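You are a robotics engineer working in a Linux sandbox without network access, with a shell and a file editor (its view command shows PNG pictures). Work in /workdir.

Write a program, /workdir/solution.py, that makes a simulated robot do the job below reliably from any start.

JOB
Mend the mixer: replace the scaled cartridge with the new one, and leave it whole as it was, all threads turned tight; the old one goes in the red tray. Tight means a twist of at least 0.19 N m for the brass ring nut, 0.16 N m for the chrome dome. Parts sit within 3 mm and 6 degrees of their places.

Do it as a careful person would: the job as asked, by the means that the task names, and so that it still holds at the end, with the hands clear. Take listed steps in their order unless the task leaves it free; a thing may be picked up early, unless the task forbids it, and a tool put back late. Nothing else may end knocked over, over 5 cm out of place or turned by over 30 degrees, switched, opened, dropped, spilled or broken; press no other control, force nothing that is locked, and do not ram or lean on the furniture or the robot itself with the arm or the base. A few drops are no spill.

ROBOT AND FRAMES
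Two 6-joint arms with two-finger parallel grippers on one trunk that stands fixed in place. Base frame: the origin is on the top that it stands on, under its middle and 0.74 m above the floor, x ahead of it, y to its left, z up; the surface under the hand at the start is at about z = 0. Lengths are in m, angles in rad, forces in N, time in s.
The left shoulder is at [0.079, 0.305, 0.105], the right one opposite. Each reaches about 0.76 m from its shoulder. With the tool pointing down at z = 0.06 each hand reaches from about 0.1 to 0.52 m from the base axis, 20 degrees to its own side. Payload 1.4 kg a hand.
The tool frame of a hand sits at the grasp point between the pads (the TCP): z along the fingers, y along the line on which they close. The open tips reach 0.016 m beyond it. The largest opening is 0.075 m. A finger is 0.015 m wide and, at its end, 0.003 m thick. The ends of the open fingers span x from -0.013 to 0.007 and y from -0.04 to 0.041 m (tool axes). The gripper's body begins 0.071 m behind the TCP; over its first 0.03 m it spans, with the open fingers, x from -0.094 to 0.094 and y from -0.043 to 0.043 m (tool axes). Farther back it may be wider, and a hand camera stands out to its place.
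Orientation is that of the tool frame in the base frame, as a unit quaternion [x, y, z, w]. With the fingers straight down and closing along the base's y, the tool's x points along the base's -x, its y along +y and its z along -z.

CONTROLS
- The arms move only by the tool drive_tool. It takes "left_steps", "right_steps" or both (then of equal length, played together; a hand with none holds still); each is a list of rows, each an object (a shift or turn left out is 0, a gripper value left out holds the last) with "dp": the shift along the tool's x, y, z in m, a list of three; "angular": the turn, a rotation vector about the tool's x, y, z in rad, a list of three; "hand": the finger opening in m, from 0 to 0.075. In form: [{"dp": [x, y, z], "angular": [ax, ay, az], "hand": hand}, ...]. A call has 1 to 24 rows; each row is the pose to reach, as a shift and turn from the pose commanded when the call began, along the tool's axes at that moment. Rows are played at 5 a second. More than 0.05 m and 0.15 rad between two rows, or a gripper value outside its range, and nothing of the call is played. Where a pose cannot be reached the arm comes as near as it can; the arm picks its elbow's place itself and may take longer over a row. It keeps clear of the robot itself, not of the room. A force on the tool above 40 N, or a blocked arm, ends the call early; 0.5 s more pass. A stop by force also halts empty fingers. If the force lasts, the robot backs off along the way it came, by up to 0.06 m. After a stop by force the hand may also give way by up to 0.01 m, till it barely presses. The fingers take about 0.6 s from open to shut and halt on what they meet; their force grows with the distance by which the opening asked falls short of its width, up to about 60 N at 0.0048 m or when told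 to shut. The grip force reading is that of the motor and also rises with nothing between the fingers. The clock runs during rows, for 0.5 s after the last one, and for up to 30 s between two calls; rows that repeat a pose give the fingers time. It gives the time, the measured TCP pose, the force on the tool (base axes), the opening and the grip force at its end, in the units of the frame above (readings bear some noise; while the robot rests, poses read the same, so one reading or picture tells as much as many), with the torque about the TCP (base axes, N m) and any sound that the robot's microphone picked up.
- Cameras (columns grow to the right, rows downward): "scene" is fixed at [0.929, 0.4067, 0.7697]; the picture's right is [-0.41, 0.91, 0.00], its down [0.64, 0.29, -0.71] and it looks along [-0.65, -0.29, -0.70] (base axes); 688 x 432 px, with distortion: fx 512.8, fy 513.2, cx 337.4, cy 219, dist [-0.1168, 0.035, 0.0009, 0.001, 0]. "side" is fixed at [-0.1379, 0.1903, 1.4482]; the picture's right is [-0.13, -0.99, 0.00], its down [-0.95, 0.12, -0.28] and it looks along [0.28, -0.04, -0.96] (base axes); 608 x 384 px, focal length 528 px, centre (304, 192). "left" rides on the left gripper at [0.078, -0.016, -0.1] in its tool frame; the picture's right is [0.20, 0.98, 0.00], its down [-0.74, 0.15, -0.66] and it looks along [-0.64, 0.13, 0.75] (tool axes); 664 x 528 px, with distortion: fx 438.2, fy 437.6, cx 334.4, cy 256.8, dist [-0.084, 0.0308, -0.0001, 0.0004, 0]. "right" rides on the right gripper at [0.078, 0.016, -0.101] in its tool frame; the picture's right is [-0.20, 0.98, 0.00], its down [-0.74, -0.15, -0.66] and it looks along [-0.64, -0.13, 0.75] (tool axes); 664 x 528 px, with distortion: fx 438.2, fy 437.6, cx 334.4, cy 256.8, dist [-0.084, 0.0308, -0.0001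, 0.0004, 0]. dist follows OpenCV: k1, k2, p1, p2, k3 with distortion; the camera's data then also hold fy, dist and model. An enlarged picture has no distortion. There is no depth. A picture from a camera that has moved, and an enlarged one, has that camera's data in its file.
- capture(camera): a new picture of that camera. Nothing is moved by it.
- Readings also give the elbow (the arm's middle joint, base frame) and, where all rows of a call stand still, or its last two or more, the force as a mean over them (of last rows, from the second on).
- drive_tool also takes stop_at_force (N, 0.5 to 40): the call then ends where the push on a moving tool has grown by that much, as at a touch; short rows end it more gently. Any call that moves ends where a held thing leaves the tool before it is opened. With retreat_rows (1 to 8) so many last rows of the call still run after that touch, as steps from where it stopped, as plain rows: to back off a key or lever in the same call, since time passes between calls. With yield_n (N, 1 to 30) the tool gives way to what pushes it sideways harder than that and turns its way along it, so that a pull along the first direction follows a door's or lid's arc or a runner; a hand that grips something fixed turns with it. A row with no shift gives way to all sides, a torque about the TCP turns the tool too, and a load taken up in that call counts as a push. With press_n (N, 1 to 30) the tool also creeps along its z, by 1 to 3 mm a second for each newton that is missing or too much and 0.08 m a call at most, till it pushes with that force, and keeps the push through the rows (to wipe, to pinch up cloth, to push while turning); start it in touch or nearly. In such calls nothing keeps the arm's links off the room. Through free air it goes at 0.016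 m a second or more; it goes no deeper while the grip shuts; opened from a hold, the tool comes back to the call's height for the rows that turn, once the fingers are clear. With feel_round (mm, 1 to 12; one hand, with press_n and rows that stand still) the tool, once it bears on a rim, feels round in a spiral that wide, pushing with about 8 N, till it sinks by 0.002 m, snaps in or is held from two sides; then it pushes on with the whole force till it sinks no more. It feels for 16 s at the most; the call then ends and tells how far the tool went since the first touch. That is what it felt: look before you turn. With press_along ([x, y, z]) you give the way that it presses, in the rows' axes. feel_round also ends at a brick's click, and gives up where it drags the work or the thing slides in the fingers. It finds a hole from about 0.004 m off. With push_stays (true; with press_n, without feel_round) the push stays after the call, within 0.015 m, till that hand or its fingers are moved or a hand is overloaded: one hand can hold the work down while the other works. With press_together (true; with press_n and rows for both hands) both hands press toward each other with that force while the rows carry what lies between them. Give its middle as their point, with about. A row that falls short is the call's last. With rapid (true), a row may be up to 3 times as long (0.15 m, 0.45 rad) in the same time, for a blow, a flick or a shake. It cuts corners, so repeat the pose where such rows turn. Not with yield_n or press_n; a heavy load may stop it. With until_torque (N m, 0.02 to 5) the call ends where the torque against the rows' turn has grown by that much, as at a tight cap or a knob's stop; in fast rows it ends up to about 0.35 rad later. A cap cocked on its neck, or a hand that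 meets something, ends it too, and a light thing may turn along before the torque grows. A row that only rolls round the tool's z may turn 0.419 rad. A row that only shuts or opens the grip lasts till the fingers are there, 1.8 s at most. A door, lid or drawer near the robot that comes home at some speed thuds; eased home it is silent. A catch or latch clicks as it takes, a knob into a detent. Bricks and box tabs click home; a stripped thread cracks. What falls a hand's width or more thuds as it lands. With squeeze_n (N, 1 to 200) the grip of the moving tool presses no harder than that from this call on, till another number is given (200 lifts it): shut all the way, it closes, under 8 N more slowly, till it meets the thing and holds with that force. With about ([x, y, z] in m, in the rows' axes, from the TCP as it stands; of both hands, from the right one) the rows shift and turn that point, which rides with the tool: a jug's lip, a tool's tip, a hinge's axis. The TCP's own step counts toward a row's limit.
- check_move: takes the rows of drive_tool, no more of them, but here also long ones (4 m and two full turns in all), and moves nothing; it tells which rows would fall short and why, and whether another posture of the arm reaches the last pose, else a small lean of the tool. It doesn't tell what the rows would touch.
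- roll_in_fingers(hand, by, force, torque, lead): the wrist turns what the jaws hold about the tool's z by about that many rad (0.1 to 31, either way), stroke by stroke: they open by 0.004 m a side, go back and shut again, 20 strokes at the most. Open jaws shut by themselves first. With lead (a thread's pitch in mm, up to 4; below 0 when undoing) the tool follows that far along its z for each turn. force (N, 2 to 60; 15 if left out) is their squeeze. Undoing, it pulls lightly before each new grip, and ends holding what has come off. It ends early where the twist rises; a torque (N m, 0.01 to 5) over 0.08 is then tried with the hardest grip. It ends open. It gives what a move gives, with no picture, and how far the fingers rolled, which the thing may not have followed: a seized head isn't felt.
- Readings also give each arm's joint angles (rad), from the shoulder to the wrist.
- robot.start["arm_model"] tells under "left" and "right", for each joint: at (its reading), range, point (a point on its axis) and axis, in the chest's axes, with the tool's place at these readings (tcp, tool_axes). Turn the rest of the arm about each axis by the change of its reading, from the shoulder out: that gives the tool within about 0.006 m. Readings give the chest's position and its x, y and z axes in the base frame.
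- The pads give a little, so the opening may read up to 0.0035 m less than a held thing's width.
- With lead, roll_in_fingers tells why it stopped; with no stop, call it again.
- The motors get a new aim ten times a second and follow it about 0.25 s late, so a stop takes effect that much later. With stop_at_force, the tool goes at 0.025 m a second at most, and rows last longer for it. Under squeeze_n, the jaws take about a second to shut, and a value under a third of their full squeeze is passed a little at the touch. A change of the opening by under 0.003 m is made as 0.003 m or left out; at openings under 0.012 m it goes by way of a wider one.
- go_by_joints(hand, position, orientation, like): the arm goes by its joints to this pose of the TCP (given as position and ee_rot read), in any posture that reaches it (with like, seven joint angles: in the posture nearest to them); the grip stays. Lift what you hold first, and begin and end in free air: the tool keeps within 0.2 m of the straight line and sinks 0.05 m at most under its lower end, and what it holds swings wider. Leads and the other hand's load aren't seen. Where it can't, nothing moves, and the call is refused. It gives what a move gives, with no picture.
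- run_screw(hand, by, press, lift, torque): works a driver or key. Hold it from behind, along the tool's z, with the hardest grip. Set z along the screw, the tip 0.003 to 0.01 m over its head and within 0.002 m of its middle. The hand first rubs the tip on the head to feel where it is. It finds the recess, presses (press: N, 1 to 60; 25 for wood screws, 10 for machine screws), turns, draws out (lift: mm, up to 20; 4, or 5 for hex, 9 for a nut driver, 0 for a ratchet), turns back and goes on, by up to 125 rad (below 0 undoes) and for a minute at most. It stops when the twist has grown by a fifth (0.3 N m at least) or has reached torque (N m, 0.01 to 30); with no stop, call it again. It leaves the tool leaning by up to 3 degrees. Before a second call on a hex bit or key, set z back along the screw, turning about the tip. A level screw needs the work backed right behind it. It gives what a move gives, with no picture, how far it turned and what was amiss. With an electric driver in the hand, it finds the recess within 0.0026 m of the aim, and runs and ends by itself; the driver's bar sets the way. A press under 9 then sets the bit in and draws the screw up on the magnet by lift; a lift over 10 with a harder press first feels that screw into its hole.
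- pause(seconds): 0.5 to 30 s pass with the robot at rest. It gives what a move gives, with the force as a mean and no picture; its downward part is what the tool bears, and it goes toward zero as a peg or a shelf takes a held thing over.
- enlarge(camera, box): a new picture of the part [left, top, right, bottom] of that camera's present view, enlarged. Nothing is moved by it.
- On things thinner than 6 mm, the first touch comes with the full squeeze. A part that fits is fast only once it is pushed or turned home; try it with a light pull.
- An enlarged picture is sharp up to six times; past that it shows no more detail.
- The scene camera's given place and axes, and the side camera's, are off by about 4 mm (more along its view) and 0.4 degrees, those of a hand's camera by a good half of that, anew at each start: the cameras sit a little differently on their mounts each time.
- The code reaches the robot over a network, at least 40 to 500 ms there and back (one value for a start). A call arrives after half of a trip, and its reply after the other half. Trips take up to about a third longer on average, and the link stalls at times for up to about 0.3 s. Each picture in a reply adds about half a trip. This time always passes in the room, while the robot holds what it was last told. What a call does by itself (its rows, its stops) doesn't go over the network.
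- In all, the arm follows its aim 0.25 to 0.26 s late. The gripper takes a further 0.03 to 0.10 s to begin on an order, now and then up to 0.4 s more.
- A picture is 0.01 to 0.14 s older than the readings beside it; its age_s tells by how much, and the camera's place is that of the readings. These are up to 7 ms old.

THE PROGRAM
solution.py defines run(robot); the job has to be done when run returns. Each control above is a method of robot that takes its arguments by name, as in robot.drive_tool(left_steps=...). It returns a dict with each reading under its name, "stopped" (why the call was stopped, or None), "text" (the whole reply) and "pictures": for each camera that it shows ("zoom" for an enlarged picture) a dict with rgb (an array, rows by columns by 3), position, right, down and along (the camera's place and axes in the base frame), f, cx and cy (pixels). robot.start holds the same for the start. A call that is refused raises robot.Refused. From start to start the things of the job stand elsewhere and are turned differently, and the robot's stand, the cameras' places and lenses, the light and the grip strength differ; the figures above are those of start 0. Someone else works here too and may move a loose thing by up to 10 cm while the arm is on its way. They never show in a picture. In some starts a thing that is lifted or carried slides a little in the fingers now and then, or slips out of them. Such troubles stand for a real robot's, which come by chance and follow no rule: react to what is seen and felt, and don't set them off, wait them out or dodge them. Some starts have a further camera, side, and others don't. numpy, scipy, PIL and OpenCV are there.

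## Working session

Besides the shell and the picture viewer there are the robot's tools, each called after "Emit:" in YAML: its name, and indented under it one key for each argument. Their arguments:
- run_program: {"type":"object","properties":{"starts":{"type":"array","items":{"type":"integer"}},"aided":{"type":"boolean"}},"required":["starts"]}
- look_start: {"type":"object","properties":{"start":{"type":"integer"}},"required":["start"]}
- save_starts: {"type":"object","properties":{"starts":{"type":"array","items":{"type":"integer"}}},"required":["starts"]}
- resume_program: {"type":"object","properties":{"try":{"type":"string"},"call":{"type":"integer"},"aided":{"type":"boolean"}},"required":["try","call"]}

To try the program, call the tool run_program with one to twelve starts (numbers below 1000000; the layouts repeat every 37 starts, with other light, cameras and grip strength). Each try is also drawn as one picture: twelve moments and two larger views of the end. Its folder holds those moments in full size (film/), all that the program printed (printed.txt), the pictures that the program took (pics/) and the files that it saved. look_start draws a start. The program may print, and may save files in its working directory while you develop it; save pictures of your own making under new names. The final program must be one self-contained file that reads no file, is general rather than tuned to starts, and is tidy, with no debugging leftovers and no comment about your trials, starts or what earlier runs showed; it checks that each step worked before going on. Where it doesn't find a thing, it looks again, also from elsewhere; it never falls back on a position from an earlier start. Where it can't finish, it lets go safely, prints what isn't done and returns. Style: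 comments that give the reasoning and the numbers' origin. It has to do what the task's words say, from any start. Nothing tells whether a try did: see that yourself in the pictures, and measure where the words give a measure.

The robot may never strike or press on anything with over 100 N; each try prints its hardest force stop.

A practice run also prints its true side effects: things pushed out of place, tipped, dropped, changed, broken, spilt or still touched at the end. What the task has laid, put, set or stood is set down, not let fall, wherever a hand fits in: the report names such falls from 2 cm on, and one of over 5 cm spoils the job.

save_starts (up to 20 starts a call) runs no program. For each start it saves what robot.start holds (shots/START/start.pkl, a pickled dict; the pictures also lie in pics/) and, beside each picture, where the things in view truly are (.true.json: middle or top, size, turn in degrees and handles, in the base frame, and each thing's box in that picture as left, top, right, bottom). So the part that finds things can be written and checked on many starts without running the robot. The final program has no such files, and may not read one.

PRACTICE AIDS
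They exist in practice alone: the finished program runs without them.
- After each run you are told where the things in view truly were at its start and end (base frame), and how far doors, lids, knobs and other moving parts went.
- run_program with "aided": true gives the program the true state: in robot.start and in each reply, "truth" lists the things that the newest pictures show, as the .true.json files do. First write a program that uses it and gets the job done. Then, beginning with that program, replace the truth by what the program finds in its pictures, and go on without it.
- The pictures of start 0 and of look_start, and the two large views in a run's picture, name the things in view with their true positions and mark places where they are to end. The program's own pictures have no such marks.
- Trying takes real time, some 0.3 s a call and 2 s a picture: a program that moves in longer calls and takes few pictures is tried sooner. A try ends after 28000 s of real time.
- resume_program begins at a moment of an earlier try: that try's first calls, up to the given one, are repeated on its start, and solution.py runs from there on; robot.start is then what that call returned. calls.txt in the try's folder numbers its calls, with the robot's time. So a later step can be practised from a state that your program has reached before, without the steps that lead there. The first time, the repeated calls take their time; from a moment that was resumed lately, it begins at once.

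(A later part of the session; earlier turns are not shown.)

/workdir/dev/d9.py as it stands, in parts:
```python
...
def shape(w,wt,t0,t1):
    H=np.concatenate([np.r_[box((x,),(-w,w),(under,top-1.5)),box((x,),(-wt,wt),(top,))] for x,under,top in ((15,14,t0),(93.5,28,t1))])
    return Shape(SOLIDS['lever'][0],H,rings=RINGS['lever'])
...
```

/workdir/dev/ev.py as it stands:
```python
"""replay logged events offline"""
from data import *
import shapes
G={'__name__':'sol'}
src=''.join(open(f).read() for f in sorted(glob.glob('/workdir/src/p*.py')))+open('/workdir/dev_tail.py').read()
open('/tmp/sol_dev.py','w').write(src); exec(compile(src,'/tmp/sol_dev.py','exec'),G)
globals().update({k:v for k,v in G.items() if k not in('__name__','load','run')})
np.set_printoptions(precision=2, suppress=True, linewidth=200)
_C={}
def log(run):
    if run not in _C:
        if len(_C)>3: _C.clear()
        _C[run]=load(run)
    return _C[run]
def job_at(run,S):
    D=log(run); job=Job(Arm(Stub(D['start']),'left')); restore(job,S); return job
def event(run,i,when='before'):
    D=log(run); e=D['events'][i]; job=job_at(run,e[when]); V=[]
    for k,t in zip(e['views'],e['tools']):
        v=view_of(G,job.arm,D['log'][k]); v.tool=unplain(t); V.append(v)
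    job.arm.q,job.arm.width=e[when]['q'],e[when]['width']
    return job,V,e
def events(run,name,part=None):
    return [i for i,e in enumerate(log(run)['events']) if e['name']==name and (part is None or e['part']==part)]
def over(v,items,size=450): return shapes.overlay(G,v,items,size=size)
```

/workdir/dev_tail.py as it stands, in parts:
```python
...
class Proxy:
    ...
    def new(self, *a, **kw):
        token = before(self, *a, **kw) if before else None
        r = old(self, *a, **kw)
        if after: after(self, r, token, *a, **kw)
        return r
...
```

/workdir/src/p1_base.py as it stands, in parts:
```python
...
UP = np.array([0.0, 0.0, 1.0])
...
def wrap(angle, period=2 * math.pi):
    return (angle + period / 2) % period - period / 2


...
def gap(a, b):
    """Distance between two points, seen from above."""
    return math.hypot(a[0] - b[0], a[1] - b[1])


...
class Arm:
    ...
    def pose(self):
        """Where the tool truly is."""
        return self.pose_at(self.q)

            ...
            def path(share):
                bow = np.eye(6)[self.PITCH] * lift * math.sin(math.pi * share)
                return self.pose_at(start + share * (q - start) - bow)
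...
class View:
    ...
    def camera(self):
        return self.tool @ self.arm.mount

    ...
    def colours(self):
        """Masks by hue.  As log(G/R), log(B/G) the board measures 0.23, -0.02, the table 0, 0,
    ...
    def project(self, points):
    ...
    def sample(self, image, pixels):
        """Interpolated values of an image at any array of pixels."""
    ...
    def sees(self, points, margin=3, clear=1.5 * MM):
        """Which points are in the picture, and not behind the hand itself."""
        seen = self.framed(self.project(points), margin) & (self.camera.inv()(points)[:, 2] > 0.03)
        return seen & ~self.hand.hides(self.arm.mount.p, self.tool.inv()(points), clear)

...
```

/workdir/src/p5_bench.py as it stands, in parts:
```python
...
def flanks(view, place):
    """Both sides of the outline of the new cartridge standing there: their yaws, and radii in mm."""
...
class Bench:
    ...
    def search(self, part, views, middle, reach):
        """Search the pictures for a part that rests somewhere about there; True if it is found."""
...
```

```bash
cd /workdir/dev && cat data.py | head -40; cat > d20.py <<'E'
from ev import *
tiles=[]
for run,evs in (('033_start12',(16,18,20)),('033_start33',(16,18,20)),('033_start10',(16,18)),('033_start30',(22,))):
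    for i in evs:
        job,V,e=event(run,i,'after'); v=V[0]; p=job.new.pose
        t=v.camera.p-p.p; ty=math.radians(e['truth']['new']['yaw']) 
        print(run,i,'dist',round(gap(v.camera.p,p.p),3),'h',round(t[2],3),'toward-rel-rib',round(math.degrees(wrap(math.atan2(t[1],t[0])-ty-math.pi/2))),[(round(math.degrees(wrap(y-ty-math.pi/2))),round(r,1)) for y,r in flanks(v,p.p)], v.rgb.shape)
        c=v.project(p(0.03*UP)).astype(int); im=np.pad(v.rgb,((300,300),(300,300),(0,0)))[c[1]+50:c[1]+550,c[0]+100:c[0]+500]
        tiles.append(cv2.resize(im,(320,400)))
tiles+= [np.zeros_like(tiles[0])]*(10-len(tiles))
cv2.imwrite('/workdir/m.png',np.vstack([np.hstack(tiles[:5]),np.hstack(tiles[5:])])[...,::-1])
E
python d20.py
```

```text
"""offline access to logged views"""
import pickle, sys, os, numpy as np, cv2, glob
np.set_printoptions(precision=3, suppress=True, linewidth=200)
def build(*names):
    G = {'__name__': 'sol'}
    for n in names:
        p = f'/workdir/src/{n}.py'
        exec(compile(open(p).read(), p, 'exec'), G)
    return G
class Stub:
    class Refused(Exception): pass
    def __init__(s, start): s.start = start
def load(run):
    D = pickle.load(open(f'/workdir/runs/{run}/log.pkl', 'rb'))
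    for e in D['log']:
        e['pic']['rgb'] = cv2.imdecode(np.frombuffer(e['pic'].pop('png'), np.uint8), 1)
    return D
def view_of(G, arm, e):
    arm.q, arm.width = e['q'], e['width']
    return G['View'](e['pic'], arm)
def sheet(images, cols, scale, name='/workdir/m.png'):
    ims = [cv2.resize(np.ascontiguousarray(i), None, fx=scale, fy=scale, interpolation=cv2.INTER_AREA if scale < 1 else cv2.INTER_LINEAR) for i in images]
    h = max(i.shape[0] for i in ims); w = max(i.shape[1] for i in ims)
    out = np.zeros((h * -(-len(ims) // cols), w * cols, 3), np.uint8)
    for k, i in enumerate(ims):
        if i.ndim == 2: i = np.dstack([i] * 3)
        out[h * (k // cols):h * (k // cols) + i.shape[0], w * (k % cols):w * (k % cols) + i.shape[1]] = i
    cv2.imwrite(name, out[..., ::-1])
033_start12 16 dist 0.059 h 0.216 toward-rel-rib 105 [(32, np.float64(17.4)), (177, np.float64(17.4))] (524, 664, 3)
033_start12 18 dist 0.061 h 0.216 toward-rel-rib -166 [(120, np.float64(17.5)), (-93, np.float64(17.6))] (524, 664, 3)
033_start12 20 dist 0.058 h 0.217 toward-rel-rib 15 [(-57, np.float64(17.5)), (87, np.float64(17.4))] (524, 664, 3)
033_start33 16 dist 0.058 h 0.217 toward-rel-rib 108 [(36, np.float64(17.4)), (-179, np.float64(17.7))] (524, 664, 3)
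033_start33 18 dist 0.06 h 0.216 toward-rel-rib 20 [(-53, np.float64(17.5)), (93, np.float64(17.4))] (524, 664, 3)
033_start33 20 dist 0.058 h 0.218 toward-rel-rib -161 [(127, np.float64(17.4)), (-89, np.float64(17.6))] (524, 664, 3)
033_start10 16 dist 0.063 h 0.212 toward-rel-rib -75 [(-149, np.float64(17.2)), (-1, np.float64(19.5))] (524, 664, 3)
033_start10 18 dist 0.062 h 0.213 toward-rel-rib -162 [(124, np.float64(17.5)), (-89, np.float64(17.5))] (524, 664, 3)
033_start30 22 dist 0.062 h 0.216 toward-rel-rib 108 [(35, np.float64(17.5)), (-178, np.float64(17.5))] (524, 664, 3)
```

View /workdir/m.png

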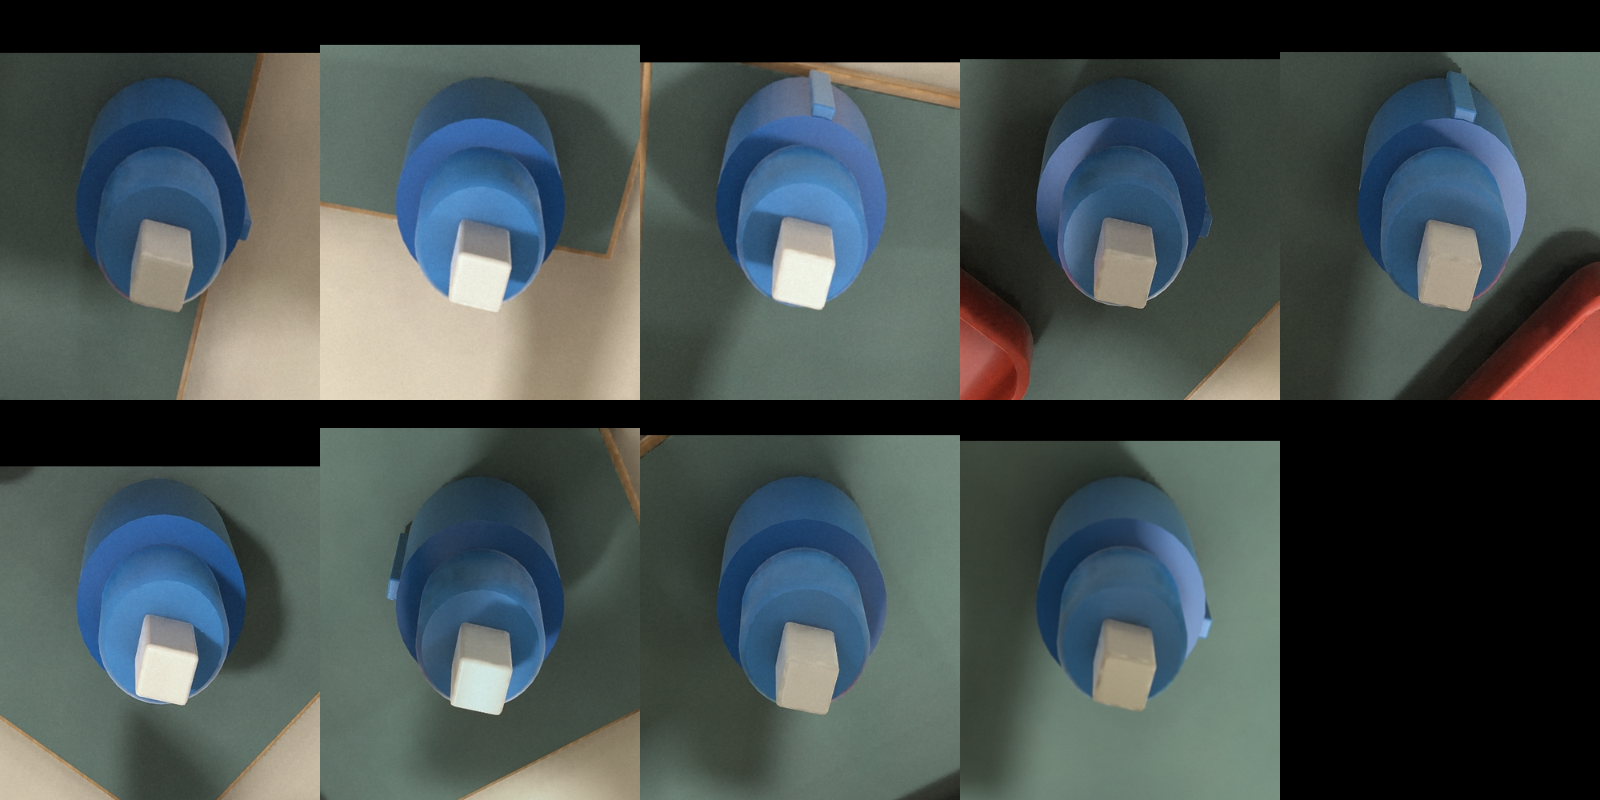

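```bash
cd /workdir/dev && cat > d21.py <<'E'
from ev import *
import re,collections
S=collections.defaultdict(list)
for f in sorted(glob.glob('/workdir/runs/033_*/notes.txt')):
    for l in open(f):
        m=re.search(r'e\d+ (measure\w*) (\w*) v\d+ (\w+) \[([^\]]*)\]',l)
        if m and m[4]: S[m[1],m[2]].append(max(eval('['+m[4]+']')))
for k,v in sorted(S.items()): print(k,sorted(v)[:9],'med',np.median(v),len(v))
for run in sorted(os.path.basename(os.path.dirname(f)) for f in glob.glob('/workdir/runs/033_*/notes.txt')):
    out=[]
    for i in events(run,'measure'):
        job,V,e=event(run,i,'after'); v=V[0]; part=getattr(job,e['part'])
        pts=np.concatenate([0.75*s.hull.points[s.hull.vertices]+0.25*s.hull.points[s.hull.vertices].mean(0) for s in part.shape.solids]); pts=part.pose(pts); pts=pts[v.sees(pts)]
        px=v.project(pts); g=v.sample(v.colours['green'],px).mean(); c=v.sample(v.colours[part.colour],px).mean() if part.colour else -1
        out.append(f"{e['part']}{'' if e['result'] else '!'}:{g:.2f}"+(f"/{c:.2f}" if c>=0 else ''))
    print(run,*out)
E
python d21.py; grep -h "press from" ../runs/033_start{3,7,10,16,18,22,30}/notes.txt | grep "true new" | grep -E " 7[5-9]\.\] yaw" | sed 's/.*-> //' | cut -c1-100; grep -h twist ../runs/033*/notes.txt | awk '{printf "%s:%s ", $5,$3}'; grep -hE "heard" ../runs/033*/notes.txt | sed 's/.*! //' | sort | uniq -c
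```

```text
('measure', 'dome') [0.48, 0.54, 0.54, 0.55, 0.57, 0.57, 0.63] med 0.55 7
('measure', 'lever') [0.2, 0.34, 0.61, 0.67, 0.68, 0.7, 0.7, 0.73, 0.74] med 0.68 9
('measure', 'new') [0.39, 0.4, 0.4, 0.4, 0.4, 0.4, 0.4, 0.41, 0.42] med 0.46499999999999997 58
('measure', 'nut') [0.08, 0.1, 0.1, 0.4, 0.48, 0.51, 0.53, 0.54, 0.57] med 0.52 12
('measure_held', 'dome') [0.62, 0.62, 0.63, 0.66, 0.68, 0.68, 0.68, 0.7, 0.71] med 0.71 17
('measure_held', 'lever') [0.54, 0.56, 0.56, 0.58, 0.6, 0.61, 0.61, 0.61, 0.62] med 0.62 17
('measure_held', 'new') [0.43, 0.43, 0.49, 0.49, 0.5, 0.51, 0.51, 0.51, 0.55] med 0.62 29
('measure_held', 'nut') [0.24, 0.25, 0.25, 0.26, 0.41, 0.42, 0.43, 0.44, 0.44] med 0.44 20
('measure_held', 'old') [0.56, 0.57, 0.57, 0.6, 0.6, 0.61, 0.61, 0.62, 0.63] med 0.605 10
('measure_mixer', '') [0.4, 0.41, 0.43, 0.44, 0.45, 0.47, 0.47, 0.47, 0.48] med 0.555 84
033_start10 new:0.00/0.72 new:0.00/0.73 new:0.00/0.73 new:0.00/0.76 nut:0.00/1.00 nut!:1.00/0.00 nut:0.00/1.00 dome:0.39 lever:0.04
033_start12 new:0.00/0.70 new:0.00/0.73 new:0.00/0.73 new:0.00/0.68 new:0.00/0.70 new:0.00/0.76
033_start16 new:0.00/0.85 new:0.00/0.93 new:0.00/0.69 new:0.00/0.72 new:0.00/0.71 new:0.00/0.73 new:0.00/0.73 nut!:1.00/0.00 nut:0.00/1.00 dome:0.43 lever:0.03
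033_start18 new:0.00/0.86 new:0.00/0.69 new:0.00/0.71 new:0.00/0.71 new:0.00/0.71 new:0.00/0.72 new:0.00/0.76 new:0.00/0.52 nut:0.00/0.99 dome:0.36 lever:0.36 lever!:0.29 lever:0.04
033_start22 new:0.00/0.74 new:0.00/0.73 new:0.00/0.68 new:0.00/0.76 nut:0.00/0.99 dome:0.40 lever:0.04
033_start3 new:0.00/0.95 new:0.00/0.70 new:0.00/0.70 new:0.00/0.73 new:0.00/0.73 new:0.00/0.76 nut:0.00/1.00 dome:0.34 lever:0.03
033_start30 new:0.00/0.83 new:0.00/0.71 new:0.00/0.72 new:0.00/0.72 new:0.00/0.73 new:0.00/0.72 new:0.00/0.75 new:0.00/0.61 nut:0.00/0.93 dome:0.47 lever:0.03
033_start33 new:0.00/0.73 new:0.00/0.71 new:0.00/0.71 new:0.00/0.70 new:0.00/0.71
033_start5 new:0.00/0.67 new:0.00/0.68 new:0.00/0.67 new:0.00/0.76 nut!:0.34/0.00 nut:0.00/0.85
033_start7 new:0.00/0.80 new:0.00/0.71 new:0.00/0.73 new:0.00/0.72 new:0.00/0.73 new:0.00/0.75 nut:0.00/1.00 dome:0.47 lever:0.03
short 8.4 lag 8.4 F=23.6 w=8.6 true new d=[ 1. -1. 76.] yaw=0 tilt=0
short 9.4 lag 9.4 F=21.8 w=8.5 true new d=[ 0. -1. 76.] yaw=0 tilt=0
short 9.3 lag 9.3 F=21.3 w=8.3 true new d=[ 0. -1. 76.] yaw=0 tilt=0
short 8.7 lag 8.7 F=24.6 w=8.6 true new d=[ 1. -1. 76.] yaw=0 tilt=1
nut:0.49 dome:0.55 nut:0.39 dome:0.56 nut:0.39 dome:0.34 nut:0.57 dome:0.42 nut:0.38 dome:0.46 nut:0.37 dome:0.35 nut:0.38 dome:0.34      10 heard: pop
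      7 heard: snap
```

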